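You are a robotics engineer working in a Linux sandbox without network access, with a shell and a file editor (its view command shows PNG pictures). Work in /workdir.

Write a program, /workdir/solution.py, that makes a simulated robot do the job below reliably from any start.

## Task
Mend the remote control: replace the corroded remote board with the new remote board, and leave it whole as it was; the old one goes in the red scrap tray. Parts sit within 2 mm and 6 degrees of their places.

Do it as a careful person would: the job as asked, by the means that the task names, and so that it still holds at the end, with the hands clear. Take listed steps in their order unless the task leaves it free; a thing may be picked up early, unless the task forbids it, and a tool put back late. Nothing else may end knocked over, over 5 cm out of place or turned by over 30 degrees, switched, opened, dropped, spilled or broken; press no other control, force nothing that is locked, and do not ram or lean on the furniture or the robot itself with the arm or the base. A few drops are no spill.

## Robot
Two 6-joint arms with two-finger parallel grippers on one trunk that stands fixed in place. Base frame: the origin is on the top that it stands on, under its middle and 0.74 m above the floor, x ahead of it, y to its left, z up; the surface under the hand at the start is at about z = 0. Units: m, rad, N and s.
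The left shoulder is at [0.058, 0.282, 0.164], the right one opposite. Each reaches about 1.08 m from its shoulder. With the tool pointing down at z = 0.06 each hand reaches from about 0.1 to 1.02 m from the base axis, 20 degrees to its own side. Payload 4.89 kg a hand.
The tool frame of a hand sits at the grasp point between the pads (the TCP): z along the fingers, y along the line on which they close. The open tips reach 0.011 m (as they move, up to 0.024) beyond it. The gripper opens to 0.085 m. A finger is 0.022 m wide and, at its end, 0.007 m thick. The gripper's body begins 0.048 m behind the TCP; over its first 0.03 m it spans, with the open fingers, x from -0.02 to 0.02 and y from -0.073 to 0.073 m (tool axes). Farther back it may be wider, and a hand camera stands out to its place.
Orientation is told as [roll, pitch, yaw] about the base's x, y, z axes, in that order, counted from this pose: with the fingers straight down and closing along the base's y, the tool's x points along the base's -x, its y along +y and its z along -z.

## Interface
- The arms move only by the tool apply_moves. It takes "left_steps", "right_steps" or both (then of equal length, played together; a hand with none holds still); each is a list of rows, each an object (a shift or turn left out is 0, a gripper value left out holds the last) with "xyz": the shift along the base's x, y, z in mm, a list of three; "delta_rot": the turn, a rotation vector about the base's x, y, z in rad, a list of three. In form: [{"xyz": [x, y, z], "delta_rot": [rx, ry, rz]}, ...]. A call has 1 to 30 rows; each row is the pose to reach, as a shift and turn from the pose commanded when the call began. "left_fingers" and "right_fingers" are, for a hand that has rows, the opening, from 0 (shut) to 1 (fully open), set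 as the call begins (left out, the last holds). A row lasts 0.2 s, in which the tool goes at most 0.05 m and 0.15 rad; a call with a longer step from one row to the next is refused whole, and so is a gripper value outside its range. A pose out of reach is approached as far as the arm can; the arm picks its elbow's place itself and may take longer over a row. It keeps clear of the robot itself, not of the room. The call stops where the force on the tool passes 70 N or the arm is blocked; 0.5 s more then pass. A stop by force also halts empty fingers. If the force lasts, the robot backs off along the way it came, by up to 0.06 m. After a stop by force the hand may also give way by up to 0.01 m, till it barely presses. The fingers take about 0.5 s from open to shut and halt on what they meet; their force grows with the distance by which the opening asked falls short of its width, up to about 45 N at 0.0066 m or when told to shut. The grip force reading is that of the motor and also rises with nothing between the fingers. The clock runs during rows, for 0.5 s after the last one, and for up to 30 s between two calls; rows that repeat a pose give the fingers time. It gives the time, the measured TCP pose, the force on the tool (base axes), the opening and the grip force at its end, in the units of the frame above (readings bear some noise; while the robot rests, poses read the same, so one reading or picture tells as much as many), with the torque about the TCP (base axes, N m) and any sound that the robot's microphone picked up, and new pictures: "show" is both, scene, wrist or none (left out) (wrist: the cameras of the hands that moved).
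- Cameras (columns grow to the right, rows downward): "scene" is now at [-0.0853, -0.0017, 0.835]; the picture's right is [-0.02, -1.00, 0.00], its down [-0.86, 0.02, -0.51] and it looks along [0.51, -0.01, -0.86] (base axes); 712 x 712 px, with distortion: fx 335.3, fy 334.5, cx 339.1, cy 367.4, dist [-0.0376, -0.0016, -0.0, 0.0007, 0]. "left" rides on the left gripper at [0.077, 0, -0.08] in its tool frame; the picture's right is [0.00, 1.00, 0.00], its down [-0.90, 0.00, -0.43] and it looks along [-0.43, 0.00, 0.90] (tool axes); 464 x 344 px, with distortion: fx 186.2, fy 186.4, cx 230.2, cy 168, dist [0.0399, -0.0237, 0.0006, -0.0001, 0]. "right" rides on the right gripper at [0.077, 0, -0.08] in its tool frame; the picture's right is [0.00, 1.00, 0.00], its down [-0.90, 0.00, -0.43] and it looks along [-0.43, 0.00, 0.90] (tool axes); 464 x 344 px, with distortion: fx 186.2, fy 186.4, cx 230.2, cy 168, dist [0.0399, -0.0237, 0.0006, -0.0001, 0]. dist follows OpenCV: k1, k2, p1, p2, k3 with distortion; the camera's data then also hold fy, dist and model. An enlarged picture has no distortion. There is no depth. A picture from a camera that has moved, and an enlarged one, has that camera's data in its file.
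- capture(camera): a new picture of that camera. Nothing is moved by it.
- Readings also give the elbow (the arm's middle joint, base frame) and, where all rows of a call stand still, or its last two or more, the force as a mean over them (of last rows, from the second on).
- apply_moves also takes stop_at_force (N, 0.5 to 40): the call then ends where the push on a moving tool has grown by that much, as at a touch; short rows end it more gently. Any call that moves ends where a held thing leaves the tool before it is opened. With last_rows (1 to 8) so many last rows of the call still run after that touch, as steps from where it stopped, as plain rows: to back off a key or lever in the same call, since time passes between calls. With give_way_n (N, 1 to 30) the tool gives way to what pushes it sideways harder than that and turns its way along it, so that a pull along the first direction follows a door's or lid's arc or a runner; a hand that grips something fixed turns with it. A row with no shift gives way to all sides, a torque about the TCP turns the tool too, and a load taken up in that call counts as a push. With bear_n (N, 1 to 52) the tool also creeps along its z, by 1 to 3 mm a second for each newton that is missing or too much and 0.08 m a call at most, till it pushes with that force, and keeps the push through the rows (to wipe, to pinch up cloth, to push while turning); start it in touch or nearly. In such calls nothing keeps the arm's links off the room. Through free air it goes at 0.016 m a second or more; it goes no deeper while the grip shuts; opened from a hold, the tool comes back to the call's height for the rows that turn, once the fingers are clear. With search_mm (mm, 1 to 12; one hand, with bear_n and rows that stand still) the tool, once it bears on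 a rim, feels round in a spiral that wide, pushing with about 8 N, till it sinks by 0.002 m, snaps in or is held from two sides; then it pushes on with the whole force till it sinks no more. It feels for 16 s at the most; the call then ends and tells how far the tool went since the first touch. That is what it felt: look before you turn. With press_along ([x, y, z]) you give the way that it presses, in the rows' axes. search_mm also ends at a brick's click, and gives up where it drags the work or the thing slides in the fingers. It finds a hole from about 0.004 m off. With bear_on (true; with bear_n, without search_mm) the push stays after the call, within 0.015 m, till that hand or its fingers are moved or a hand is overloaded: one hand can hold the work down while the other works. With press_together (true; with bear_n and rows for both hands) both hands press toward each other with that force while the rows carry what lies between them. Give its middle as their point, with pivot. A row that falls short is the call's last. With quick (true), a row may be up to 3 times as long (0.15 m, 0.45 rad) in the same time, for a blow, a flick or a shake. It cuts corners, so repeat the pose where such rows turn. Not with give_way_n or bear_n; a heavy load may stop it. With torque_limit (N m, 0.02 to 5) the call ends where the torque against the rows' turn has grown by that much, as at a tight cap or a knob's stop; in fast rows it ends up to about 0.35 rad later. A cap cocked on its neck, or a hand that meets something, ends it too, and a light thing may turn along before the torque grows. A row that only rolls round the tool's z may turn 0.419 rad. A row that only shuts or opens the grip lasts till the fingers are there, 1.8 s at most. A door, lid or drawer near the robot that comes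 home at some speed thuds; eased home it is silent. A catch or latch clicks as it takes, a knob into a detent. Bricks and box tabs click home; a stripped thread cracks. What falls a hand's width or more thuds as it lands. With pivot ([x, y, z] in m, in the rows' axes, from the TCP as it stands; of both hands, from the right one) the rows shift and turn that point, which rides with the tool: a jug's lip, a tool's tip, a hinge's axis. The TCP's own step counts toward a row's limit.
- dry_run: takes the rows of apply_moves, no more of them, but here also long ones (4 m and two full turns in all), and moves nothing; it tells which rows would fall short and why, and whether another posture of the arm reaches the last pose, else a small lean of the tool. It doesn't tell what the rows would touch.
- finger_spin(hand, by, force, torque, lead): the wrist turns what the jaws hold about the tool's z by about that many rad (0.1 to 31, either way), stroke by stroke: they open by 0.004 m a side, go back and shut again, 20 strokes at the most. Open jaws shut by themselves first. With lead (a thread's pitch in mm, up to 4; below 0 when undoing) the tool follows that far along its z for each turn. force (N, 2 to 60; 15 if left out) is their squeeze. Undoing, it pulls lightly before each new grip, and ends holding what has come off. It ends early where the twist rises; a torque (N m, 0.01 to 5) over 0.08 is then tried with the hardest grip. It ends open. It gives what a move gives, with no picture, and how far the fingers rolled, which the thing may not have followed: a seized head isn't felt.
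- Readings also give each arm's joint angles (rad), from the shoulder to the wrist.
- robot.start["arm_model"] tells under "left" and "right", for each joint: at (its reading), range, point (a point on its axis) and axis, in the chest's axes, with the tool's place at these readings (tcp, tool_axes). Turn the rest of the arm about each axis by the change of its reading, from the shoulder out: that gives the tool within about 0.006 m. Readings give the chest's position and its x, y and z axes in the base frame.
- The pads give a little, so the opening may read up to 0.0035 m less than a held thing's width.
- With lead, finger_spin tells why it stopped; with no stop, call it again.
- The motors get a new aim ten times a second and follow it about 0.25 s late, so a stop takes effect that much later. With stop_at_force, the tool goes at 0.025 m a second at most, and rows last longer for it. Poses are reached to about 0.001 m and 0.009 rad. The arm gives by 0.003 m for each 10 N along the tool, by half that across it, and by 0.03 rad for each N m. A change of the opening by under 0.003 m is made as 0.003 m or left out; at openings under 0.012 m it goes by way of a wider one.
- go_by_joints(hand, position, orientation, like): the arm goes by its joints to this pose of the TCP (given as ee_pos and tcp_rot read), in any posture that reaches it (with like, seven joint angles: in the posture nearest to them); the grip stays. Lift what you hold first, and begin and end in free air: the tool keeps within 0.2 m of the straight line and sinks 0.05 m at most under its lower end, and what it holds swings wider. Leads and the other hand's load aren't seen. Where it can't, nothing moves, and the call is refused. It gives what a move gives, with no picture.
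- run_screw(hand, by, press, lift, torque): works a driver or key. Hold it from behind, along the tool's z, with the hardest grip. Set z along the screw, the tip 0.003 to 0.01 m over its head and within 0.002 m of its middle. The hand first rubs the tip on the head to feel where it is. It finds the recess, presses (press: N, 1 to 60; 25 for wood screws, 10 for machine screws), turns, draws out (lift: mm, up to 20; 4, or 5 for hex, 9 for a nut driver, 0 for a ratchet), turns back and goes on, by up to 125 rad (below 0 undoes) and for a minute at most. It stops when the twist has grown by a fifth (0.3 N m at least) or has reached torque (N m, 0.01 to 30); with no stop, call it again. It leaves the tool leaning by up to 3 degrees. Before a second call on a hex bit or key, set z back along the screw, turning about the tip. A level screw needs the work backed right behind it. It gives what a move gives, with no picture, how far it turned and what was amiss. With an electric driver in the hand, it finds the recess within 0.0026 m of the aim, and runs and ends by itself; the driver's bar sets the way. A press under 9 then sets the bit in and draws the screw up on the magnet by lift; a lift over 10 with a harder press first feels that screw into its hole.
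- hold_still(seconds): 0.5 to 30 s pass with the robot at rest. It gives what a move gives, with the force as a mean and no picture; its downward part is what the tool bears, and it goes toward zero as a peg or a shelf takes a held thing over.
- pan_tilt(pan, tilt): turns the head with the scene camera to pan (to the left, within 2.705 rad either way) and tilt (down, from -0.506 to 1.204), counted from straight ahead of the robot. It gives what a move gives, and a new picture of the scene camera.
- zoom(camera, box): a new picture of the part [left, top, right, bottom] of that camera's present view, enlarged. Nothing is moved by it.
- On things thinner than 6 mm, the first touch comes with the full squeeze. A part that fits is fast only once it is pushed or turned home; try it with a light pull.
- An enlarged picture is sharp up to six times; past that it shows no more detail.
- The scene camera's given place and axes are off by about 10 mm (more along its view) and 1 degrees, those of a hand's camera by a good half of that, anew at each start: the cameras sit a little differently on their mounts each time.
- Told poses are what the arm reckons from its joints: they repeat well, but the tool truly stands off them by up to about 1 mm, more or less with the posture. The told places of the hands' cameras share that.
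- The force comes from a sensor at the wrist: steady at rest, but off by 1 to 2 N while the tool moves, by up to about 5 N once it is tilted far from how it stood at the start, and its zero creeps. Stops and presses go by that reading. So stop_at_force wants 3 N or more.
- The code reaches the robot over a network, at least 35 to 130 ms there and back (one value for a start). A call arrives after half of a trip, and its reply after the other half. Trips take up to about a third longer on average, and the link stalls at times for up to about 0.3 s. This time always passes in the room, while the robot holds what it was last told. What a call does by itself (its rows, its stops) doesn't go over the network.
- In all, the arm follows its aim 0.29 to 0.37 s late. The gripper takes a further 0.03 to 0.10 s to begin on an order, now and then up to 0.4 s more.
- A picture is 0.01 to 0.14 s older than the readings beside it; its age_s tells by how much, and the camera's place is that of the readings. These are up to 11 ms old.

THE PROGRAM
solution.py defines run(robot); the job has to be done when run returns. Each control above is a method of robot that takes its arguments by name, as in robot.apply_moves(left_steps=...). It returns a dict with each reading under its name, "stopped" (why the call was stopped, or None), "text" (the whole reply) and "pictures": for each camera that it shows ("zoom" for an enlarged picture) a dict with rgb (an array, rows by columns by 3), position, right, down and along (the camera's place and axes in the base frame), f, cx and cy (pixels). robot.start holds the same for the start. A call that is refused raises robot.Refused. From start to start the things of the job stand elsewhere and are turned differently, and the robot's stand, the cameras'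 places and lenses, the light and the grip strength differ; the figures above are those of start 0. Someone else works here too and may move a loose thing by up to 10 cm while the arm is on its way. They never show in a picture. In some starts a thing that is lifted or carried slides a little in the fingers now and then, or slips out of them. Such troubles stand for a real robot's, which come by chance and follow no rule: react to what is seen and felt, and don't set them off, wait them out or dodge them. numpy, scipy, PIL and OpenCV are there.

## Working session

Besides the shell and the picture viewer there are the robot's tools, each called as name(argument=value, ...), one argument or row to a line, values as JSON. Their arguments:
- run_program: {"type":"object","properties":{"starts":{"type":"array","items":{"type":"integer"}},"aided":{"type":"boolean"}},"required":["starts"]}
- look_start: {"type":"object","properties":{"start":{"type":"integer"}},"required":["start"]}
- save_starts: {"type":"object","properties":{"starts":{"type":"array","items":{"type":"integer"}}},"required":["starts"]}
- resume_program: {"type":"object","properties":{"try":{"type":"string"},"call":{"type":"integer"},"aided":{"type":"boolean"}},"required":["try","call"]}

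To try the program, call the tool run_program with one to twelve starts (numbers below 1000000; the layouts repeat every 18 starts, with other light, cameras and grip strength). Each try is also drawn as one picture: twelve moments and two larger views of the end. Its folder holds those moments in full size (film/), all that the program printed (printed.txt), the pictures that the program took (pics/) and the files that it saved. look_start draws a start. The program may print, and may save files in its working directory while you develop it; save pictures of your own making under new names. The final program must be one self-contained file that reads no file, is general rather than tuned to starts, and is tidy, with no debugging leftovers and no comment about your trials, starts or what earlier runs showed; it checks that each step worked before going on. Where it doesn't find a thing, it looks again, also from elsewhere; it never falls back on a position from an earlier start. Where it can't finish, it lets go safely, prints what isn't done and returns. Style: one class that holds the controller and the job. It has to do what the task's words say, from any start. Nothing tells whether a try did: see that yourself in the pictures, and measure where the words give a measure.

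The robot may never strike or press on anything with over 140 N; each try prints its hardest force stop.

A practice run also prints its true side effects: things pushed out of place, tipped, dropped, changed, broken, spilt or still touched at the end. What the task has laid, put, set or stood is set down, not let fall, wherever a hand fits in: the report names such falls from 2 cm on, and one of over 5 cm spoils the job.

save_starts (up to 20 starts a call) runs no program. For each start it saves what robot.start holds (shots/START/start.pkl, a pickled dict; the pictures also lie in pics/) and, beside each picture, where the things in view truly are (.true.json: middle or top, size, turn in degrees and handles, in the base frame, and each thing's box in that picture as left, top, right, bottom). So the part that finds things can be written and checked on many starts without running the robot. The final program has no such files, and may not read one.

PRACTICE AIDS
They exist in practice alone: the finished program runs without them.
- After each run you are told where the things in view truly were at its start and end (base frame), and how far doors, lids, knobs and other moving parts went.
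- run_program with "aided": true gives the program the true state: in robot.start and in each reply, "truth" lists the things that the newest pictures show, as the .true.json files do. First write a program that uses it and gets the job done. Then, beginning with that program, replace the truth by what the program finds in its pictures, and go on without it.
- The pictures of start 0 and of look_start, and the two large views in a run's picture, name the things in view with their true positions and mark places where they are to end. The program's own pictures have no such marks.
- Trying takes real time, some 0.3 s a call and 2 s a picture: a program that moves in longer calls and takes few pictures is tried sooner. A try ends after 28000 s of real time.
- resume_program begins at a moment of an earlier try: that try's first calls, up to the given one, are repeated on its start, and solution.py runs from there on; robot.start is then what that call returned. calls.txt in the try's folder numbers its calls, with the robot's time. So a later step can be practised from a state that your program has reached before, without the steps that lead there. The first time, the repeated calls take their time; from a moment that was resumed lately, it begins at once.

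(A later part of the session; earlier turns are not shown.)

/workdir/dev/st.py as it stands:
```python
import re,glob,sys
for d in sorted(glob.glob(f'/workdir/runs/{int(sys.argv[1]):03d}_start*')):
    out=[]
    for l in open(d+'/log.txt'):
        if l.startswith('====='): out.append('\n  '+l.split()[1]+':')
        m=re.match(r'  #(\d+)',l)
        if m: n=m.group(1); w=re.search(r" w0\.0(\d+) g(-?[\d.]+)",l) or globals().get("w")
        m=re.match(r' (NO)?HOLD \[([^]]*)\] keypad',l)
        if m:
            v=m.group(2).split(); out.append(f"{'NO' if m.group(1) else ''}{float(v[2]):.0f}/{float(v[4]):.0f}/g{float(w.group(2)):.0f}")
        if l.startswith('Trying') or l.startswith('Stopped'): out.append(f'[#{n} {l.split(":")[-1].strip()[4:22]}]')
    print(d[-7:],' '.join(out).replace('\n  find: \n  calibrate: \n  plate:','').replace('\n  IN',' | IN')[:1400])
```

```bash
cd /workdir; python3 dev/st.py 47 | grep -v ": $"; grep -h -A5 "left_fingers': 0.399" runs/047_start{29,31}/log.txt | cut -c1-130 | sed 's/\[0\.[0-9]*, [-0-9.]*, \([0-9.]*\)\] \[[^]]*\]/\1/'
```

```text
start12 
  OUT: [#102 fingers did not cl] [#120 fingers did not cl] [#139 fingers did not cl] [#158 fingers did not cl] [#174 fingers did not cl] [#193 fingers did not cl] [#208 fingers did not cl] [#224 fingers did not cl] [#240 fingers did not cl] [#259 fingers did not cl] 29/-15/g7 29/-13/g7  | IN: 30/-7/g7 30/-7/g7 30/-5/g7 [#327 keypad does not si] [#354 fingers did not cl] [#373 fingers did not cl] [#392 fingers did not cl] [#411 fingers did not cl] [#435 fingers did not cl] [#459 fingers did not cl] [#479 fingers did not cl] [#502 fingers did not cl] [#522 fingers did not cl] [#541 fingers did not cl] [#561 fingers did not cl] [#585 fingers did not cl] [#606 fingers did not cl] [#606 ped could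 not IN]
start24 
  OUT: [#94 fingers did not cl] [#109 fingers did not cl] [#125 fingers did not cl] [#141 fingers did not cl] [#160 fingers did not cl] [#181 fingers did not cl] [#197 fingers did not cl] [#212 fingers did not cl] [#227 fingers did not cl] [#243 fingers did not cl] [#259 fingers did not cl] [#275 fingers did not cl] [#291 fingers did not cl] [#309 fingers did not cl] [#309 ped could not OUT]
start29 
  OUT: [#97 fingers did not cl] [#114 fingers did not cl] [#139 fingers did not cl] [#158 fingers did not cl] [#177 fingers did not cl] [#196 fingers did not cl] [#211 fingers did not cl] [#234 fingers did not cl] [#254 fingers did not cl] [#272 fingers did not cl] [#291 fingers did not cl] [#308 fingers did not cl] [#324 fingers did not cl] [#339 fingers did not cl] [#339 ped could not OUT]
start31 
  OUT: [#101 fingers did not cl] [#117 fingers did not cl] [#132 fingers did not cl] [#152 fingers did not cl] [#168 fingers did not cl] [#183 fingers did not cl] [#202 fingers did not cl] [#219 fingers did not cl] [#235 fingers did not cl] [#255 fingers did not cl] [#274 fingers did not cl] [#292 fingers did not cl] [#307 fingers did not cl] [#323 fingers did not cl] [#323 ped could not OUT]
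start37 
  OUT: [#94 fingers did not cl] [#109 fingers did not cl] [#124 fingers did not cl] [#147 fingers did not cl] [#164 fingers did not cl] [#183 fingers did not cl] [#202 fingers did not cl] [#218 fingers did not cl] [#233 fingers did not cl] [#249 fingers did not cl] [#264 fingers did not cl] [#286 fingers did not cl] 24/-1/g15 NO24/-1/g15 24/5/g15  | IN: 21/-3/g15 22/-3/g14 22/-7/g14 
  OUT: [#370 fingers did not cl] [#390 fingers did not cl] [#407 fingers did not cl] [#425 fingers did not cl] [#442 fingers did not cl] [#457 fingers did not cl] [#473 fingers did not cl] [#488 fingers did not cl] [#506 fingers did not cl] [#522 fingers did not cl] [#539 fingers did not cl] [#559 fingers did not cl] [#575 fingers did not cl] [#592 fingers did not cl] [#592 ped could not OUT]
start43 
  OUT: [#106 fingers did not cl] [#121 fingers did not cl] [#136 fingers did not cl] [#156 fingers did not cl] [#174 fingers did not cl] [#194 fingers did not cl] [#215 fingers did not cl] [#232 fingers did not cl] [#247 fingers did not cl] 24/6/g13 NO24/6/g8 30/-58/g8  | IN: 22/-1/g15 22/6/g15 22/2/g15 
  OUT: [#327 fingers did not cl] [#351 fingers did not cl] [#373 fingers did not cl] [#390 fingers did not cl] [#406 fingers did not cl] [#422 fingers did not cl] [#441 fingers did not cl] [#459 fingers did not cl] [#474 fingers did not cl] [#493 fingers did not cl] [#514 fingers did not cl] [#530 fingers did not cl] [#545 fingers did not cl] [#565 fingers did not cl] [#565 ped could not OUT]
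  #90 155s l n4 0.051 F[-0.3, 0.1, -0.3] w0.0364 g6.1 {'left_fingers': 0.399} 
  #91 156s l n5 0.0509 F[-0.3, -0.2, 0.2] w0.0364 g6.0 {'stop_at_force': 4} ['stopped in row
  #92 158s l n4 0.0518 F[-0.7, 1.0, 3.8] w0.0319 g23.6 {'left_fingers': 0.328} 
  #93 159s l n3 0.0589 F[0.2, -0.1, 0.3] w0.0283 g0.4  ['stopped in row 3 (left hand): t
  #94 161s l n4 0.0605 F[-0.6, 0.4, 4.7] w0.0184 g0.3 {'left_fingers': 0.223} 
  #95 162s l n1 0.0605 F[-0.5, 0.2, 4.7] w0.0184 g0.4  
--
  #108 181s l n4 0.0504 F[-0.1, -0.1, 0.1] w0.0372 g12.0 {'left_fingers': 0.399} 
  #109 183s l n5 0.0504 F[-0.1, 0.2, 0.5] w0.0372 g12.0 {'stop_at_force': 4} ['stopped in r
  #110 184s l n4 0.0515 F[-0.7, 0.5, 3.6] w0.0319 g23.4 {'left_fingers': 0.328} 
  #111 186s l n4 0.0585 F[-0.1, -0.1, -0.5] w0.0319 g23.2  
  #112 188s l n4 0.0584 F[0.1, 0.0, -0.7] w0.0319 g40.2 {'left_fingers': 0.223} 
  #113 189s l n4 0.0584 F[-0.3, 0.0, -0.3] w0.0464 g0.0 {'left_fingers': 0.539} 
--
  #132 213s l n4 0.0507 F[0.0, 0.0, 0.5] w0.0367 g10.9 {'left_fingers': 0.399} 
  #133 215s l n5 0.0507 F[0.0, -0.1, 0.4] w0.0367 g10.8 {'stop_at_force': 4} ['stopped in r
  #134 216s l n4 0.052 F[-0.1, 0.0, -0.4] w0.0319 g24.4 {'left_fingers': 0.328} ['stopped 
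  #135 218s l n4 0.0519 F[0.0, 0.1, -0.4] w0.0319 g21.2 {'left_fingers': 0.328} 
  #136 219s l n3 0.0592 F[-0.3, 0.0, -0.3] w0.0319 g21.1  
  #137 221s l n4 0.0591 F[-0.1, -0.1, -0.6] w0.0319 g40.5 {'left_fingers': 0.223} 
--
  #153 246s l n4 0.0506 F[0.1, -0.1, 0.2] w0.0343 g0.2 {'left_fingers': 0.399} 
  #154 248s l n5 0.0502 F[0.1, 0.0, 0.0] w0.0376 g11.5 {'stop_at_force': 4} ['stopped in row 4
  #155 250s l n4 0.0502 F[-0.1, -0.1, 0.2] w0.0376 g39.4 {'left_fingers': 0.328} 
  #156 251s l n4 0.0502 F[0.0, -0.2, 0.1] w0.0376 g39.2 {'left_fingers': 0.223} 
  #157 253s l n4 0.0502 F[0.1, -0.1, -0.2] w0.046 g0.1 {'left_fingers': 0.539} 
  #158 255s l n5 0.0796 F[0.2, -0.1, -0.1] w0.046 g0.1  
--
  #172 273s l n4 0.0506 F[-0.4, 0.2, -0.2] w0.0343 g0.9 {'left_fingers': 0.399} 
  #173 274s l n5 0.05 F[-0.4, 0.1, 0.1] w0.0372 g9.4 {'stop_at_force': 4} ['stopped in row 4
  #174 276s l n4 0.05 F[-0.5, 0.0, 0.2] w0.0376 g39.5 {'left_fingers': 0.328} 
  #175 277s l n4 0.05 F[-0.2, 0.0, 0.2] w0.0376 g39.8 {'left_fingers': 0.223} 
  #176 279s l n4 0.0499 F[-0.3, -0.1, 0.0] w0.046 g0.2 {'left_fingers': 0.539} 
  #177 281s l n5 0.08 F[-0.1, -0.2, -0.2] w0.046 g0.0  
--
  #191 299s l n4 0.0506 F[-0.4, -0.5, 1.0] w0.0343 g1.0 {'left_fingers': 0.399} 
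  #192 300s l n5 0.05 F[-0.3, -0.2, 0.5] w0.0376 g9.7 {'stop_at_force': 4} ['stopped in r
  #193 302s l n4 0.0501 F[0.1, -0.3, 0.3] w0.0376 g38.2 {'left_fingers': 0.328} 
  #194 303s l n4 0.0501 F[0.0, -0.3, 0.4] w0.0376 g39.3 {'left_fingers': 0.223} 
  #195 305s l n4 0.05 F[0.0, -0.3, 0.1] w0.0456 g0.1 {'left_fingers': 0.539} 
  #196 307s l n5 0.0802 F[0.1, -0.3, -0.5] w0.0456 g0.0  
--
  #206 320s l n4 0.0503 F[-0.4, -0.5, 0.3] w0.0348 g0.6 {'left_fingers': 0.399} 
  #207 322s l n5 0.05 F[-0.1, -0.4, 0.1] w0.0376 g11.4 {'stop_at_force': 4} ['stopped in 
  #208 324s l n4 0.0501 F[-0.2, -0.5, 0.3] w0.0372 g38.2 {'left_fingers': 0.328} 
  #209 325s l n4 0.0501 F[-0.2, -0.4, 0.0] w0.0372 g38.9 {'left_fingers': 0.223} 
  #210 327s l n4 0.0501 F[-0.3, -0.6, 0.1] w0.0456 g0.1 {'left_fingers': 0.539} 
  #211 328s l n5 0.0797 F[-0.4, 0.1, -0.3] w0.0456 g0.0  
--
  #229 351s l n4 0.0508 F[-0.1, -0.2, 0.4] w0.0348 g0.3 {'left_fingers': 0.399} 
  #230 353s l n5 0.0504 F[0.1, -0.3, 0.1] w0.0372 g10.8 {'stop_at_force': 4} ['stopped in
  #231 355s l n4 0.0513 F[0.1, -0.2, 2.6] w0.0348 g31.9 {'left_fingers': 0.328} 
  #232 356s l n4 0.0513 F[-0.2, -0.4, 2.1] w0.0348 g40.9 {'left_fingers': 0.223} 
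  #233 358s l n4 0.0507 F[-0.4, -0.1, 0.0] w0.0456 g0.1 {'left_fingers': 0.539} 
  #234 360s l n5 0.0797 F[-0.5, 0.0, -0.4] w0.0456 g0.1  
--
  #249 379s l n4 0.0505 F[-0.2, -0.4, -0.2] w0.0372 g11.4 {'left_fingers': 0.399} 
  #250 380s l n5 0.0504 F[-0.2, -0.1, 0.2] w0.0372 g11.0 {'stop_at_force': 4} ['stopped in r
  #251 382s l n4 0.0512 F[-1.5, -0.2, 3.2] w0.0343 g30.2 {'left_fingers': 0.328} 
  #252 384s l n4 0.0516 F[-0.5, 0.1, 3.7] w0.0319 g41.7 {'left_fingers': 0.223} 
  #253 385s l n4 0.0504 F[-0.1, -0.1, -0.1] w0.046 g0.1 {'left_fingers': 0.539} 
  #254 387s l n5 0.08 F[0.0, -0.3, 0.1] w0.046 g0.1  
--
  #266 404s l n4 0.0517 F[-0.8, 0.5, 4.3] w0.0336 g1.8 {'left_fingers': 0.399} 
  #267 405s l n5 0.0518 F[-0.7, -0.2, 1.9] w0.0331 g0.4 {'stop_at_force': 4} ['stopped in
  #268 407s l n4 0.0522 F[-0.1, 0.4, 0.9] w0.0319 g21.9 {'left_fingers': 0.328} 
  #269 408s l n3 0.0591 F[0.0, 0.2, -0.5] w0.0319 g21.5  
  #270 410s l n4 0.059 F[0.0, 0.1, -0.6] w0.0319 g40.7 {'left_fingers': 0.223} 
  #271 412s l n4 0.059 F[-0.1, 0.2, -0.5] w0.046 g0.0 {'left_fingers': 0.539} 
--
  #286 432s l n4 0.0505 F[-0.3, 0.0, 0.6] w0.0372 g12.2 {'left_fingers': 0.399} 
  #287 434s l n5 0.0505 F[-0.5, 0.1, 0.7] w0.0372 g12.0 {'stop_at_force': 4} ['stopped in ro
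  #288 435s l n4 0.0512 F[0.4, -0.1, 2.9] w0.0343 g32.6 {'left_fingers': 0.328} 
  #289 437s l n4 0.0513 F[-0.9, 0.4, 4.9] w0.0343 g40.3 {'left_fingers': 0.223} 
  #290 438s l n4 0.0503 F[-0.1, -0.4, 0.3] w0.0464 g0.2 {'left_fingers': 0.539} 
  #291 440s l n5 0.0796 F[-0.4, -0.2, -0.5] w0.0464 g0.0  
--
  #302 456s l n4 0.0503 F[-0.5, -0.5, 1.0] w0.0343 g1.2 {'left_fingers': 0.399} ['stoppe
  #303 457s l n4 0.0502 F[-0.3, -0.3, 0.3] w0.0376 g12.8 {'left_fingers': 0.399} 
  #304 459s l n5 0.0499 F[-0.4, -0.4, 0.9] w0.0376 g12.6 {'stop_at_force': 4} ['stopped 
  #305 460s l n4 0.05 F[-0.5, -0.3, 0.4] w0.0376 g38.9 {'left_fingers': 0.328} 
  #306 462s l n4 0.05 F[-0.5, -0.3, 0.5] w0.0376 g38.0 {'left_fingers': 0.223} 
  #307 464s l n4 0.05 F[-0.3, -0.2, 0.2] w0.046 g0.1 {'left_fingers': 0.539} 
  #308 465s l n5 0.0796 F[-0.2, -0.1, -0.3] w0.046 g0.0  
--
  #319 480s l n4 0.0503 F[-0.2, -0.1, 0.7] w0.0343 g1.3 {'left_fingers': 0.399} 
  #320 482s l n5 0.05 F[-0.1, -0.2, 0.6] w0.0376 g13.3 {'stop_at_force': 4} ['stopped in r
  #321 483s l n4 0.05 F[-0.2, -0.1, 0.3] w0.0376 g39.4 {'left_fingers': 0.328} 
  #322 485s l n4 0.05 F[-0.4, -0.1, 0.4] w0.0376 g40.2 {'left_fingers': 0.223} 
  #323 487s l n4 0.05 F[-0.3, -0.3, 0.0] w0.046 g0.3 {'left_fingers': 0.539} 
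  #324 488s l n5 0.0796 F[-0.4, 0.0, 0.0] w0.046 g0.1  
--
  #334 502s l n4 0.0507 F[-0.3, 0.1, 0.5] w0.0343 g0.7 {'left_fingers': 0.399} 
  #335 504s l n5 0.0502 F[-0.2, -0.2, 0.3] w0.0376 g9.5 {'stop_at_force': 4} ['stopped in ro
  #336 505s l n4 0.0502 F[-0.1, -0.2, 0.3] w0.0376 g39.0 {'left_fingers': 0.328} 
  #337 507s l n4 0.0502 F[-0.3, -0.3, 0.7] w0.0376 g39.6 {'left_fingers': 0.223} 
  #338 508s l n4 0.0502 F[0.0, -0.1, 0.1] w0.046 g0.1 {'left_fingers': 0.539} 
  #339 510s l n5 0.0798 F[-0.2, 0.1, -0.4] w0.046 g0.0  
--
  #95 159s l n4 0.051 F[0.3, -0.2, -0.1] w0.036 g3.9 {'left_fingers': 0.399} 
  #96 160s l n5 0.051 F[0.3, -0.4, 0.3] w0.0363 g5.5 {'stop_at_force': 4} ['stopped in row 
  #97 162s l n4 0.0518 F[-1.3, 0.9, 5.2] w0.0319 g14.3 {'left_fingers': 0.328} 
  #98 163s l n3 0.0588 F[0.1, 0.0, -0.6] w0.0319 g14.1  
  #99 165s l n4 0.0587 F[0.0, -0.2, -0.8] w0.0319 g36.1 {'left_fingers': 0.223} 
  #100 167s l n4 0.0587 F[0.5, -0.3, -0.3] w0.0465 g0.1 {'left_fingers': 0.539} 
--
  #111 181s l n4 0.0512 F[0.2, 0.3, 0.0] w0.0369 g6.4 {'left_fingers': 0.399} 
  #112 183s l n5 0.0512 F[-0.1, -0.3, 0.1] w0.0369 g5.8 {'stop_at_force': 4} ['stopped in r
  #113 184s l n4 0.0519 F[0.2, 0.4, 1.1] w0.0319 g15.0 {'left_fingers': 0.328} 
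  #114 186s l n3 0.0584 F[0.0, -0.5, -0.7] w0.0319 g14.6  
  #115 187s l n4 0.0588 F[0.0, 0.2, -0.6] w0.0319 g37.3 {'left_fingers': 0.223} 
  #116 189s l n4 0.0588 F[-0.1, -0.1, -0.6] w0.0465 g0.1 {'left_fingers': 0.539} 
--
  #127 208s l n4 0.0507 F[-0.3, 0.2, 0.1] w0.0344 g0.3 {'left_fingers': 0.399} 
  #128 210s l n5 0.0502 F[-0.2, 0.2, 0.3] w0.0375 g9.7 {'stop_at_force': 4} ['stopped in r
  #129 211s l n4 0.0503 F[-0.3, 0.3, 0.4] w0.0375 g35.0 {'left_fingers': 0.328} 
  #130 213s l n4 0.0503 F[0.1, 0.0, 0.7] w0.0375 g35.4 {'left_fingers': 0.223} 
  #131 214s l n4 0.0503 F[-0.3, 0.4, 0.2] w0.0459 g0.1 {'left_fingers': 0.539} 
  #132 216s l n5 0.08 F[0.1, 0.2, -0.7] w0.0459 g0.1  
--
  #146 233s l n4 0.0515 F[-0.3, 0.1, 1.3] w0.0357 g3.3 {'left_fingers': 0.399} 
  #147 235s l n5 0.0514 F[-0.2, 0.5, 0.3] w0.0357 g4.1 {'stop_at_force': 4} ['stopped in
  #148 236s l n4 0.0527 F[-0.8, -2.0, 2.7] w0.0319 g16.3 {'left_fingers': 0.328} 
  #149 238s l n4 0.0595 F[-0.5, 0.1, -1.0] w0.0319 g16.3  
  #150 240s l n4 0.0594 F[-0.1, 0.0, -0.7] w0.0319 g36.7 {'left_fingers': 0.223} 
  #151 241s l n4 0.0597 F[-0.5, 0.0, -0.7] w0.0459 g0.2 {'left_fingers': 0.539} 
--
  #162 256s l n4 0.0512 F[-0.5, -0.3, 0.7] w0.0363 g5.2 {'left_fingers': 0.399} 
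  #163 257s l n5 0.0512 F[-0.1, -0.1, 0.3] w0.0363 g5.1 {'stop_at_force': 4} ['stopped in row
  #164 258s l n4 0.0522 F[-0.4, -0.3, 2.8] w0.0319 g17.3 {'left_fingers': 0.328} 
  #165 260s l n4 0.0588 F[-0.3, 0.1, -0.6] w0.0319 g16.8  
  #166 262s l n4 0.0587 F[-0.1, 0.0, -0.8] w0.0319 g36.3 {'left_fingers': 0.223} 
  #167 263s l n4 0.0587 F[-0.4, 0.2, -0.5] w0.0459 g0.0 {'left_fingers': 0.539} 
--
  #178 278s l n4 0.0508 F[0.1, 0.0, 0.4] w0.0344 g0.6 {'left_fingers': 0.399} 
  #179 279s l n5 0.0502 F[0.1, -0.2, 0.2] w0.0375 g9.4 {'stop_at_force': 4} ['stopped in r
  #180 280s l n4 0.0503 F[-0.1, -0.3, 0.8] w0.0381 g36.2 {'left_fingers': 0.328} 
  #181 282s l n4 0.0503 F[0.2, -0.1, 0.2] w0.0381 g36.4 {'left_fingers': 0.223} 
  #182 284s l n4 0.0502 F[-0.1, -0.2, 0.3] w0.0465 g0.0 {'left_fingers': 0.539} 
  #183 285s l n5 0.0801 F[0.0, 0.1, -0.8] w0.0465 g0.0  
--
  #195 301s l n4 0.0517 F[0.0, -0.3, 1.4] w0.036 g0.1 {'left_fingers': 0.399} ['stopped in
  #196 302s l n4 0.0521 F[-0.6, 0.2, 1.1] w0.0332 g1.5 {'left_fingers': 0.399} 
  #197 303s l n5 0.0522 F[-0.4, -0.2, 0.4] w0.0332 g0.9 {'stop_at_force': 4} ['stopped in 
  #198 305s l n4 0.0523 F[0.1, 0.6, 1.0] w0.0319 g16.3 {'left_fingers': 0.328} 
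  #199 306s l n3 0.0593 F[0.3, 0.2, -0.6] w0.0319 g16.5  
  #200 308s l n4 0.0592 F[0.2, 0.2, -0.8] w0.0319 g36.7 {'left_fingers': 0.223} 
  #201 310s l n4 0.0591 F[0.5, 0.4, -0.7] w0.0459 g0.1 {'left_fingers': 0.539} 
--
  #213 326s l n4 0.0509 F[-0.2, -0.1, 0.2] w0.0363 g5.8 {'left_fingers': 0.399} 
  #214 327s l n5 0.0508 F[-0.4, 0.1, 0.4] w0.0369 g6.1 {'stop_at_force': 4} ['stopped in ro
  #215 328s l n4 0.0523 F[-1.4, 0.9, 4.3] w0.0319 g15.9 {'left_fingers': 0.328} 
  #216 330s l n3 0.0579 F[0.1, 0.2, -1.1] w0.0319 g16.2  
  #217 331s l n4 0.0579 F[0.1, 0.4, -0.9] w0.0319 g36.5 {'left_fingers': 0.223} 
  #218 333s l n4 0.0578 F[-0.1, 0.0, -0.8] w0.0459 g0.1 {'left_fingers': 0.539} 
--
  #230 349s l n4 0.0508 F[0.2, 0.3, -0.3] w0.0344 g0.5 {'left_fingers': 0.399} 
  #231 350s l n5 0.05 F[-0.1, 0.1, -0.1] w0.0375 g8.8 {'stop_at_force': 4} ['stopped in row
  #232 352s l n4 0.0501 F[-0.1, 0.0, 0.3] w0.0381 g36.7 {'left_fingers': 0.328} 
  #233 353s l n4 0.0501 F[0.1, 0.3, 0.1] w0.0381 g36.8 {'left_fingers': 0.223} 
  #234 355s l n4 0.05 F[-0.2, 0.4, -0.1] w0.0465 g0.0 {'left_fingers': 0.539} 
  #235 356s l n5 0.0806 F[-0.1, 0.4, -0.9] w0.0465 g0.0  
--
  #249 374s l n4 0.0502 F[-0.2, 0.4, -0.6] w0.0341 g0.9 {'left_fingers': 0.399} ['stopped i
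  #250 375s l n4 0.0503 F[0.0, 0.6, 0.0] w0.0341 g1.1 {'left_fingers': 0.399} 
  #251 376s l n5 0.0499 F[0.0, 0.3, -0.2] w0.0375 g9.4 {'stop_at_force': 4} ['stopped in
  #252 378s l n4 0.0498 F[-0.1, 0.3, -0.3] w0.0381 g36.3 {'left_fingers': 0.328} 
  #253 379s l n4 0.0498 F[0.0, 0.3, -0.4] w0.0381 g36.6 {'left_fingers': 0.223} 
  #254 381s l n4 0.0498 F[-0.3, 0.3, -0.4] w0.0465 g0.1 {'left_fingers': 0.539} 
  #255 382s l n5 0.0804 F[0.3, 0.0, -0.4] w0.0465 g0.1  
--
  #269 400s l n4 0.0507 F[-0.3, 0.0, 0.1] w0.0344 g0.9 {'left_fingers': 0.399} 
  #270 401s l n5 0.0503 F[-0.5, 0.2, 0.5] w0.0375 g10.5 {'stop_at_force': 4} ['stopped in 
  #271 403s l n4 0.0502 F[0.0, -0.1, -0.3] w0.0381 g36.6 {'left_fingers': 0.328} 
  #272 404s l n4 0.0502 F[0.1, 0.0, -0.4] w0.0381 g36.9 {'left_fingers': 0.223} 
  #273 406s l n4 0.0502 F[-0.2, 0.0, 0.2] w0.0465 g0.1 {'left_fingers': 0.539} 
  #274 408s l n5 0.0799 F[0.0, 0.5, -0.8] w0.0465 g0.0  
--
  #287 424s l n4 0.051 F[-0.2, -0.1, 0.4] w0.0347 g0.8 {'left_fingers': 0.399} 
  #288 426s l n5 0.0505 F[-0.1, -0.2, -0.2] w0.0375 g8.5 {'stop_at_force': 4} ['stopped in
  #289 427s l n4 0.0506 F[-0.1, 0.0, 0.1] w0.0375 g35.3 {'left_fingers': 0.328} 
  #290 429s l n4 0.0506 F[-0.3, -0.1, 0.1] w0.0372 g35.1 {'left_fingers': 0.223} 
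  #291 430s l n4 0.0505 F[0.0, 0.0, -0.2] w0.0459 g0.0 {'left_fingers': 0.539} 
  #292 432s l n5 0.0806 F[-0.2, 0.1, -0.9] w0.0459 g0.0  
--
  #302 445s l n4 0.0505 F[0.1, 0.3, 0.2] w0.0372 g7.1 {'left_fingers': 0.399} 
  #303 446s l n5 0.0505 F[0.1, 0.2, 0.3] w0.0375 g10.8 {'stop_at_force': 4} ['stopped i
  #304 449s l n4 0.0514 F[2.0, 0.8, 2.8] w0.0344 g22.9 {'left_fingers': 0.328} 
  #305 450s l n4 0.0514 F[-0.9, 1.1, 3.8] w0.0344 g36.6 {'left_fingers': 0.223} 
  #306 452s l n4 0.0504 F[0.1, 0.2, -0.1] w0.0456 g0.0 {'left_fingers': 0.539} 
  #307 454s l n5 0.0799 F[-0.4, 0.0, -0.5] w0.0456 g0.0  
--
  #317 466s l n4 0.0513 F[-0.5, 0.1, -0.1] w0.0344 g1.1 {'left_fingers': 0.399} ['stopped
  #318 468s l n4 0.0512 F[-0.3, 0.4, -0.3] w0.0344 g0.4 {'left_fingers': 0.399} 
  #319 470s l n5 0.0502 F[0.0, 0.0, 0.0] w0.0375 g9.6 {'stop_at_force': 4} ['stopped in r
  #320 471s l n4 0.0501 F[-0.3, 0.4, 0.1] w0.0381 g36.3 {'left_fingers': 0.328} 
  #321 473s l n4 0.0501 F[-0.3, 0.4, -0.1] w0.0381 g35.7 {'left_fingers': 0.223} 
  #322 474s l n4 0.0501 F[-0.2, 0.4, -0.1] w0.0465 g0.1 {'left_fingers': 0.539} 
  #323 476s l n5 0.0803 F[-0.4, 0.4, -0.8] w0.0465 g0.1  
```

```bash
cd /workdir; wc -l dev/*.py; sed -n 1,420p dev/main.py
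```

```text
    48 dev/base.py
    95 dev/dbg.py
    20 dev/drops.py
    19 dev/e1.py
    25 dev/e2.py
    21 dev/e3.py
    47 dev/e4.py
    48 dev/e5.py
    36 dev/e6.py
    22 dev/e7.py
    50 dev/ev.py
    24 dev/g1.py
    22 dev/g2.py
    23 dev/g3.py
    32 dev/g4.py
    16 dev/g5.py
    12 dev/g6.py
    21 dev/g7.py
    48 dev/geo.py
    52 dev/geo2.py
    27 dev/geo3.py
    12 dev/io_.py
  1057 dev/main.py
   970 dev/main_v1.py
  1048 dev/main_v2.py
    14 dev/mk.py
    13 dev/pl.py
    22 dev/rect.py
    15 dev/rel.py
    34 dev/replay.py
    19 dev/sheet.py
    19 dev/slides.py
    12 dev/st.py
    13 dev/stress.py
     8 dev/t1.py
     6 dev/t2.py
     4 dev/t3.py
    29 dev/t4.py
    24 dev/t5.py
    14 dev/t_scene.py
    84 dev/vis.py
  4125 total
"""Mend the remote control: change its corroded board for the new one.

One hand holds the remote by its battery end while the other pulls the face plate off. That other
hand then moves the keypad aside, puts the old board in the scrap tray, fits the new board, the
keypad and the face plate, and presses the plate till it snaps. Things are found by fitting models
of their edges to the pictures; the working hand's camera is calibrated first.

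Poses are 4 x 4 matrices in the base frame. A thing's origin is the middle of its underside, its x
runs along its length and its z points up. The remote's origin lies midway between its two pins,
and its x points to the battery end.
"""
from types import SimpleNamespace

import cv2
import numpy as np
from numpy.linalg import inv, norm
from scipy.optimize import least_squares
from scipy.spatial.transform import Rotation

MM = 0.001
FULL_OPENING = 0.0853
FINGERS_DOWN = np.diag([-1.0, 1.0, -1.0, 1.0])
WORK_ZONE = (0.08, 0.62, -0.45, 0.48)
JOB_BOARD_THICKNESS = 7 * MM
CARRY_HEIGHT = 41 * MM
LOOK_HEIGHT = 52 * MM

SIZE = {name: np.array(size) * MM for name, size in {
    "job board": (600, 240, 0), "scrap tray": (170, 85, 18), "rest": (100, 20, 8),
    "remote": (185, 50, 30), "body": (185, 50, 27), "face plate": (143, 50, 11.9),
    "keypad": (130, 38, 2), "old board": (130, 38, 1.6), "new board": (130, 38, 1.6)}.items()}
BODY_MIDDLE = 20 * MM
BATTERY_END = 92 * MM
TRAY_FLOOR = 4 * MM
# Height of each part's underside over the body's, when the part is in its place.
SEAT = {"face plate": 13 * MM, "keypad": 20 * MM, "old board": 18.4 * MM, "new board": 18.4 * MM}
# How a part is gripped: the width between the faces that are held, the height of the fingertips over
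# its underside, the opening asked for, and the place along it. The soft keypad is held by its outer
# keys. The old board is held off its middle, which keeps the arm clear of the trunk at the tray.
GRIP = {name: SimpleNamespace(width=width * MM, tips=tips * MM, squeeze=squeeze * MM, along=along * MM)
        for name, (width, tips, squeeze, along) in {
            "face plate": (50, 3.5, 40, 0), "keypad": (38, -3, 19, 7.25),
            "old board": (38, -4, 34, 18), "new board": (38, -4, 34, 0)}.items()}
KEY_PITCH = 14.5 * MM
KEYS_WIDTH = 31.4 * MM
FINGER_ROOM = 8 * MM

# Weights of red, green and blue whose sum rises from the inside of an edge to its outside.
CUES = {"pale": (-1, 0, 0), "black": (-0.9, 0, 1.3), "hole": (0.6, 0.4, 0),
        "old board": (-0.15, -1, 0.45), "new board": (0, -1, 0.75),
        "pad on green": (-0.8, 1, 0), "pad on brown": (1, 0, -0.8), "red": (-1, 1, 0),
        "green": (1, -1, 0), "blue": (1, 0, -1), "yellow": (-0.5, -0.5, 1)}
# How far a fit may stray from its guess: along and about the thing's x, y and z.
STANDING = np.array([0.02, 0.02, 0.0002, 0.0005, 0.0005, 0.1])
LOOSE = np.array([0.02, 0.02, 0.01, 0.03, 0.03, 0.1])
LEANING = np.array([0.02, 0.02, 0.01, 0.3, 0.15, 0.1])
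SAME_HEADING = np.array([0.005, 0.005, 0.0002, 0.0005, 0.0005, 0.002])


class RemoteMender:
    """The controller and the job. InterruptedError ends one attempt, RuntimeError the job."""

    def __init__(self, robot):
        self.robot = robot
        self.reply = robot.start
        self.aims = {hand: self.tool(hand) for hand in ("left", "right")}
        self.sounds = []
        self.shapes = self.build_shapes()
        self.places = {}
        self.floor = JOB_BOARD_THICKNESS
        self.hand, self.helper = "left", "right"
        self.mount, self.calibrated = np.eye(4), False
        self.held, self.in_hand = None, None
        self.misses = 0

    # ------------------------------------------------------------------ the job

    def mend(self):
        steps = [
            ("find the remote and the new board", self.survey),
            ("calibrate the hand's camera", self.calibrate),
            ("find the scrap tray and the rests", self.map_surroundings),
            ("take the face plate off", lambda: self.set_aside("face plate")),
            ("take the keypad out", lambda: self.set_aside("keypad")),
            ("put the old board in the scrap tray", self.scrap_old_board),
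            ("fit the new board", lambda: self.fit_part("new board")),
            ("fit the keypad", lambda: self.fit_part("keypad")),
            ("snap the face plate on", self.close_up)]
        for index, (what, step) in enumerate(steps):
            try:
                self.persist(what, step)
            except (RuntimeError, self.robot.Refused) as error:
                print(f"Stopped: {error}.")
                print("Not done:", "; ".join(what for what, _ in steps[index:]))
                break
        else:
            print("The remote is mended, and the old board is in the scrap tray.")
        self.withdraw()

    def persist(self, what, step):
        for attempt in range(14):
            try:
                if self.held and attempt % 5 == 4:
                    self.put_down()
                return step()
            except InterruptedError as upset:
                print(f"Trying again to {what}: {upset}.")
        raise RuntimeError(f"could not {what}")

    def survey(self):
        """Find the work, and give it to the hand on the face plate's side."""
        self.park(self.helper)
        self.search_from_above("remote")
        if self.places["remote"][1, 0] > 0:
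            self.hand, self.helper = "right", "left"
        self.search_from_above("new board")
        self.park(self.helper)

    def map_surroundings(self):
        view = self.search_from_above("job board")
        found = self.find(self.shapes["rest"], self.places["job board"], view,
                          SIZE["job board"][:2] / 2, [0], STANDING, 1.5 * MM, 8)
        rests = [self.places["new board"]]
        for place, quality in found:
            if quality > 0.7 and all(norm((place - other)[:2, 3]) > 0.06 for other in rests):
                rests.append(place)
        for index, place in enumerate(rests):
            self.places[f"rest {index}"] = self.on_floor(place)
        self.search_from_above("scrap tray")

    def set_aside(self, name):
        if "remote" in self.places:
            self.pull_face_plate()
        self.take(name)
        self.set_down(self.free_spot(name))
        self.locate(name)
        if self.distance_to("body", self.footprint(name)).min() < 0:
            raise InterruptedError(f"the {name} still lies on the remote")

    def pull_face_plate(self):
        """The plate is snapped to a loose body, so the other hand holds the battery end down."""
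        self.grasp("remote")
        remote = self.places["body"] = self.places["remote"]
        grip = self.aims[self.hand]
        lean = remote @ self.pose((BATTERY_END, 0, 14 * MM), (0, 0.4, 0))
        hold = self.tool_at(lean @ self.pose(turn=(0, 0, np.pi)), SIZE["body"][1])
        above = hold @ self.pose((0, 0, -0.09))
        try:
            self.move(self.helper, above, **self.fingers(self.helper, 0.066))
            self.move(self.helper, hold @ self.pose((0, 0, -0.025)))
            self.approach(self.helper, hold)
            if abs(self.set_fingers(self.helper, 0) - SIZE["body"][1]) > 4 * MM:
                raise InterruptedError("the battery end is not between the fingers")
            self.sounds.clear()
            for lift in np.arange(6, 25, 6) * MM:
                self.command(self.hand, self.raised(grip, lift), 0.008)
                if "pop" in self.sounds or self.lift_since(grip) > 15 * MM:
                    del self.places["remote"]
                    for name in ("face plate", "keypad", "old board"):
                        self.places[name] = self.raised(remote, SEAT[name])
                    self.rise()
                    break
        finally:
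            if "remote" in self.places:
                self.command(self.hand, grip, 0.01)
                self.let_go(GRIP["face plate"].width)
            self.set_fingers(self.helper, 0.066)
            self.command(self.helper, above, 0.1)
            self.park(self.helper)
        if "remote" in self.places:
            raise InterruptedError("the face plate did not come off")
        self.centre_camera()

    def scrap_old_board(self):
        if self.held is None and self.in_tray():
            return
        self.take("old board")
        self.locate("scrap tray")
        self.set_down(self.raised(self.places["scrap tray"], TRAY_FLOOR))
        if not self.in_tray():
            raise InterruptedError("the old board does not lie inside the tray")

    def in_tray(self):
        self.track("scrap tray", self.locate("old board"))
        outside = self.distance_to("scrap tray", self.footprint("old board")).max()
        return outside < -2 * MM and self.footprint("old board")[:, 2].max() < self.floor + TRAY_FLOOR + 5 * MM

    def fit_part(self, name):
        self.lay_in(name, 3 * MM if name == "keypad" else 1.3 * MM)
        view = self.locate(name)
        if not self.refine("body", view, STANDING):
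            self.locate("body")
        seat = self.raised(self.places["body"], SEAT[name])
        part = self.places[name] if name == "keypad" else self.facing(self.places[name], seat)
        error = self.apply(part, self.corners(name)) - self.apply(seat, self.corners(name))
        if norm(error[:, :2], axis=1).max() > 1.6 * MM or error[:, 2].max() > 2.2 * MM:
            raise InterruptedError(f"the {name} does not sit in its place")

    def lay_in(self, name, slack):
        """Lower a part on to its seat in the body; it may come to rest so much above it."""
        if self.held is None:
            self.locate("body")
        self.take(name)
        if not self.sight_body():
            self.locate("body")
            self.sight_body()
        # The face plate goes down a little clear of the battery cover, and the keys guide it home.
        seat = self.places["body"] @ self.pose((-MM if name == "face plate" else 0, 0, SEAT[name]))
        self.carry(self.raised(seat, 17 * MM))
        seen = self.look().shows_hold
        if not seen or abs(self.in_hand[0, 3]) > 25 * MM or norm(self.in_hand[2, :2]) > 0.15:
            self.set_down(self.free_spot(name))
            raise InterruptedError(f"the {name} needed a better grip")
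        if name == "keypad":
            # The fingertips under the squashed sheet come down on the board first.
            seat = self.raised(seat, max(0, -self.tips_on(self.in_hand)[2]))
        for gap in (8.5 * MM, 4.5 * MM):
            self.approach(self.hand, self.tool_for(self.raised(seat, gap)))
        self.feel(self.tool_for(self.raised(seat, -2.5 * MM)))
        if self.held_pose()[2, 3] - seat[2, 3] > slack:
            raise InterruptedError(f"the {name} stopped short of its seat")
        self.let_go()

    def sight_body(self):
        """Held a little past its place, the load leaves the body's end in view right under the camera."""
        self.carry(self.places["body"] @ self.pose((0.023, 0, CARRY_HEIGHT)))
        return self.refine("body", self.look(), SAME_HEADING)

    def close_up(self):
        """Lay the face plate on, then press on its margins till it snaps and lies at its old height."""
        if "remote" not in self.places:
            self.lay_in("face plate", 3.2 * MM)
            self.places["remote"] = self.places["body"]
        home = self.floor + SEAT["face plate"] + SIZE["face plate"][2]
        for force in (32, 45):
            self.locate("remote")
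            self.touch_face_plate(self.places["remote"])
            self.stay(self.hand, 15, bear_n=force)
            self.move(self.hand, self.raised(self.tool(self.hand), 9 * MM), 0.03)
            if self.touch_face_plate(self.places["remote"]) < home + 0.8 * MM:
                return
        self.grasp("remote")
        self.places["body"] = self.places.pop("remote")
        raise InterruptedError("the face plate did not snap home")

    def withdraw(self):
        """Set down whatever is still held, and take both hands clear."""
        try:
            if self.held:
                self.put_down()
            self.park(self.hand)
            self.park(self.helper)
        except (InterruptedError, self.robot.Refused) as error:
            print(f"The hands could not be withdrawn: {error}.")

    # ------------------------------------------------------------------ handling parts

    def take(self, name):
        """End with the part in the hand at carrying height, and with its pose in the hand known."""
        if self.held is None:
            self.grasp(name)
        self.rise()
        view = self.look()
        if self.distance_to("body", self.held_pose()[None, :3, 3])[0] < 0:
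            hanging, standing = (self.fit(self.shapes["body"], place, view, STANDING)[1] for place in (
                self.held_pose() @ self.pose((0, 0, -SEAT[name])), self.places["body"]))
            if hanging > max(0.8, standing + 0.1):
                self.put_down()
                raise InterruptedError(f"the body came up with the {name}")

    def grasp(self, name):
        """Take a part by its sides; of the remote, that part is the face plate."""
        part = "face plate" if name == "remote" else name
        width = GRIP[part].width
        self.locate(name)
        along = self.grip_point(name)
        seated = name == "remote" or self.distance_to("body", self.footprint(name)).max() < 0
        if along is None or (self.misses % 4 == 3 and not seated):
            self.misses += 1
            self.drag_clear(name)
            raise InterruptedError(f"the {name} had to be drawn clear first")
        over = self.tool_at(self.lying(name) @ self.pose((along, 0, SIZE[part][2] + 6 * MM)), width)
        self.travel(self.raised(over, 11 * MM), opening=width + FINGER_ROOM)
        self.misses += 1
        self.approach(self.hand, over)
        if not self.refine(name, self.look(), LOOSE):
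            raise InterruptedError(f"the {name} is no longer where it was")
        place, tips = self.lying(name), self.tip_height(name, along)
        grip = self.tool_at(place @ self.pose((along, 0, tips)), width)
        if part == "keypad" and seated:
            # The board under it is just as wide: close over the board's edges, then go down on to it.
            self.approach(self.hand, self.raised(grip, 1.0 * MM - tips))
            self.set_fingers(self.hand, 34 * MM)
            self.feel(self.raised(self.aims[self.hand], -3 * MM))
        elif GRIP[part].tips < 0 and tips > -2 * MM:
            self.approach(self.hand, self.raised(grip, 2 * MM))
            self.feel(self.raised(grip, -3 * MM))
        else:
            self.approach(self.hand, grip)
        self.in_hand = inv(self.tool(self.hand)) @ place
        if part == "keypad" and self.set_fingers(self.hand, 28 * MM) < 34 * MM:
            # Squashed hard, its holes would clamp the pins, so it is eased off them first.
            self.command(self.hand, self.raised(self.tool(self.hand), 7 * MM), 0.02)
        widest = 30 * MM if part == "keypad" else width + 2.5 * MM
        if self.set_fingers(self.hand, GRIP[part].squeeze) > widest or not self.gripping():
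            self.let_go(width)
            raise InterruptedError(f"the fingers did not close on the {part}")
        self.held, self.misses = part, 0

    def lying(self, name):
        """The pose of the part to be gripped. Seen about flat on a known surface, it lies exactly so."""
        if name == "remote":
            return self.raised(self.level(self.places[name]), SEAT["face plate"])
        if self.places[name][2, 2] < np.cos(0.05):
            return self.places[name]
        place = self.level(self.places[name])
        for level in (SEAT[name], 0, TRAY_FLOOR, SIZE["rest"][2], -JOB_BOARD_THICKNESS):
            if -2.2 * MM < place[2, 3] - self.floor - level < 1.2 * MM:
                place[2, 3] = self.floor + level
        return place

    def tip_height(self, name, along):
        """How high over a part's underside the fingertips have to stay, for what lies under them."""
        if name == "remote":
            return GRIP["face plate"].tips
        points = self.apply(self.lying(name), [
            (along + x * MM, side * (GRIP[name].width / 2 + y * MM), 0)
            for x in (-12, -6, 0, 6, 12) for y in (1, 4, 8, 12) for side in (-1, 1)])
        return max(GRIP[name].tips, (self.relief(points, name) - points[:, 2]).max() + 0.3 * MM)

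    def grip_point(self, name):
        """Where along a part the fingers have room, if anywhere. After a miss, the next best point."""
        points = GRIP.get(name, GRIP["face plate"]).along + np.array([0, -1, 1, -2, 2, -3]) * KEY_PITCH
        highest = 7 * MM if name in ("remote", "face plate", "keypad") else 1.5 * MM
        points = [along for along in points if self.tip_height(name, along) < highest]
        return points[self.misses // 2 % len(points)] if points else None

    def drag_clear(self, name):
        """Press on a part with shut fingers and draw it to where it lies flat, with room beside it."""
        place = self.lying(name)
        length, width, height = SIZE[name]
        outline = self.footprint(name)
        needed = np.vstack([self.apply(self.level(place), self.grid(*size))
                            for size in ((length + 8 * MM, width + 8 * MM), (0.04, width + 0.036))])

        def cost(shift):
            blocked = max((self.relief(outline + part * shift, name) - outline[:, 2] > 3 * MM).mean()
                          for part in (0.2, 0.4, 0.6, 0.8))
            ground = self.relief(needed + shift, name)
            return 3 * blocked + np.mean(np.abs(ground - np.median(ground)) > MM) + 0.5 * norm(shift)

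        shift = min((far * np.array([np.cos(angle), np.sin(angle), 0])
                     for far in np.arange(0.02, 0.13, 0.015) for angle in np.arange(24) * np.pi / 12), key=cost)
        top = self.tool_at(self.level(place @ self.pose((0, 0, height))), 0)
        self.travel(self.raised(top, 16 * MM), opening=0)
        if self.feel(self.raised(top, -10 * MM)):
            self.command(self.hand, self.pose(shift) @ self.aims[self.hand], 0.012, bear_n=4)
            self.places[name] = self.pose(shift) @ place
        self.rise()

    def set_down(self, place):
        self.carry(self.raised(place, 24 * MM))
        self.look()
        self.approach(self.hand, self.tool_for(self.raised(place, 6 * MM)))
        self.feel(self.tool_for(self.raised(place, -3 * MM)))
        self.let_go()

    def put_down(self):
        """Lower the load on to whatever lies under it, and leave it there."""
        self.feel(self.raised(self.tool(self.hand), -0.08), speed=0.012)
        self.let_go()

    def let_go(self, width=None):
        if self.held:
            self.places[self.held], width = self.held_pose(), GRIP[self.held].width
        self.held = None
        self.set_fingers(self.hand, width + FINGER_ROOM)
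        self.rise()

    def gripping(self):
        if self.reply[f"{self.hand}_grip_force"] < 3:
            self.stay(self.hand)
        return self.reply[f"{self.hand}_grip_force"] >= 3

    def tips_on(self, hold):
        """Where the fingertips are, in the frame of a part that is held so."""
        return self.apply(inv(hold), (0, 0, self.tip_reach(self.opening(self.hand))))

    def check_grip(self):
        if not self.gripping():
            name, self.held = self.held, None
            self.places[name] = self.on_floor(self.held_pose())
            raise InterruptedError(f"the {name} slipped out of the fingers")

    def free_spot(self, name):
        """A place near the remote with room for the part and the fingers, on a rest if one is free."""
        rests = [key for key in self.places if key.startswith("rest")]
        board, body = self.places["job board"], self.places["body"]
        height = SIZE["rest"][2] if name == "keypad" else 0
        spots = [(self.places[key] @ self.pose((x, 0, height)), key)
                 for key in rests for x in (0, -8 * MM, 8 * MM, -14 * MM, 14 * MM)]
        spots += [(board @ self.pose((x, y, 0)), None)
                  for x in np.arange(-0.22, 0.221, 0.02) for y in np.arange(-0.09, 0.091, 0.015)]
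        outline = self.grid(*SIZE[name][:2])
        fingers = self.grid(0.03, SIZE[name][1] + 0.03)

        def cost(spot):
            place, rest = spot
            points = self.apply(place, np.vstack([outline, fingers]))
            others = set(self.places) - {"job board", name, rest}
            room = min(self.distance_to(other, points).min() for other in others)
            margin = -self.distance_to("job board", self.apply(place, outline)).max()
            tight = max(0, 12 * MM - room) + max(0, 6 * MM - margin)
            shift = norm((place - self.places[rest])[:2, 3]) if rest else 0.1
            return 100 * tight + 5 * shift + norm((place - body)[:2, 3])

        place, rest = min(spots, key=cost)
        if rest:
            on_rest = inv(self.places[rest]) @ place
            self.locate(rest)
```

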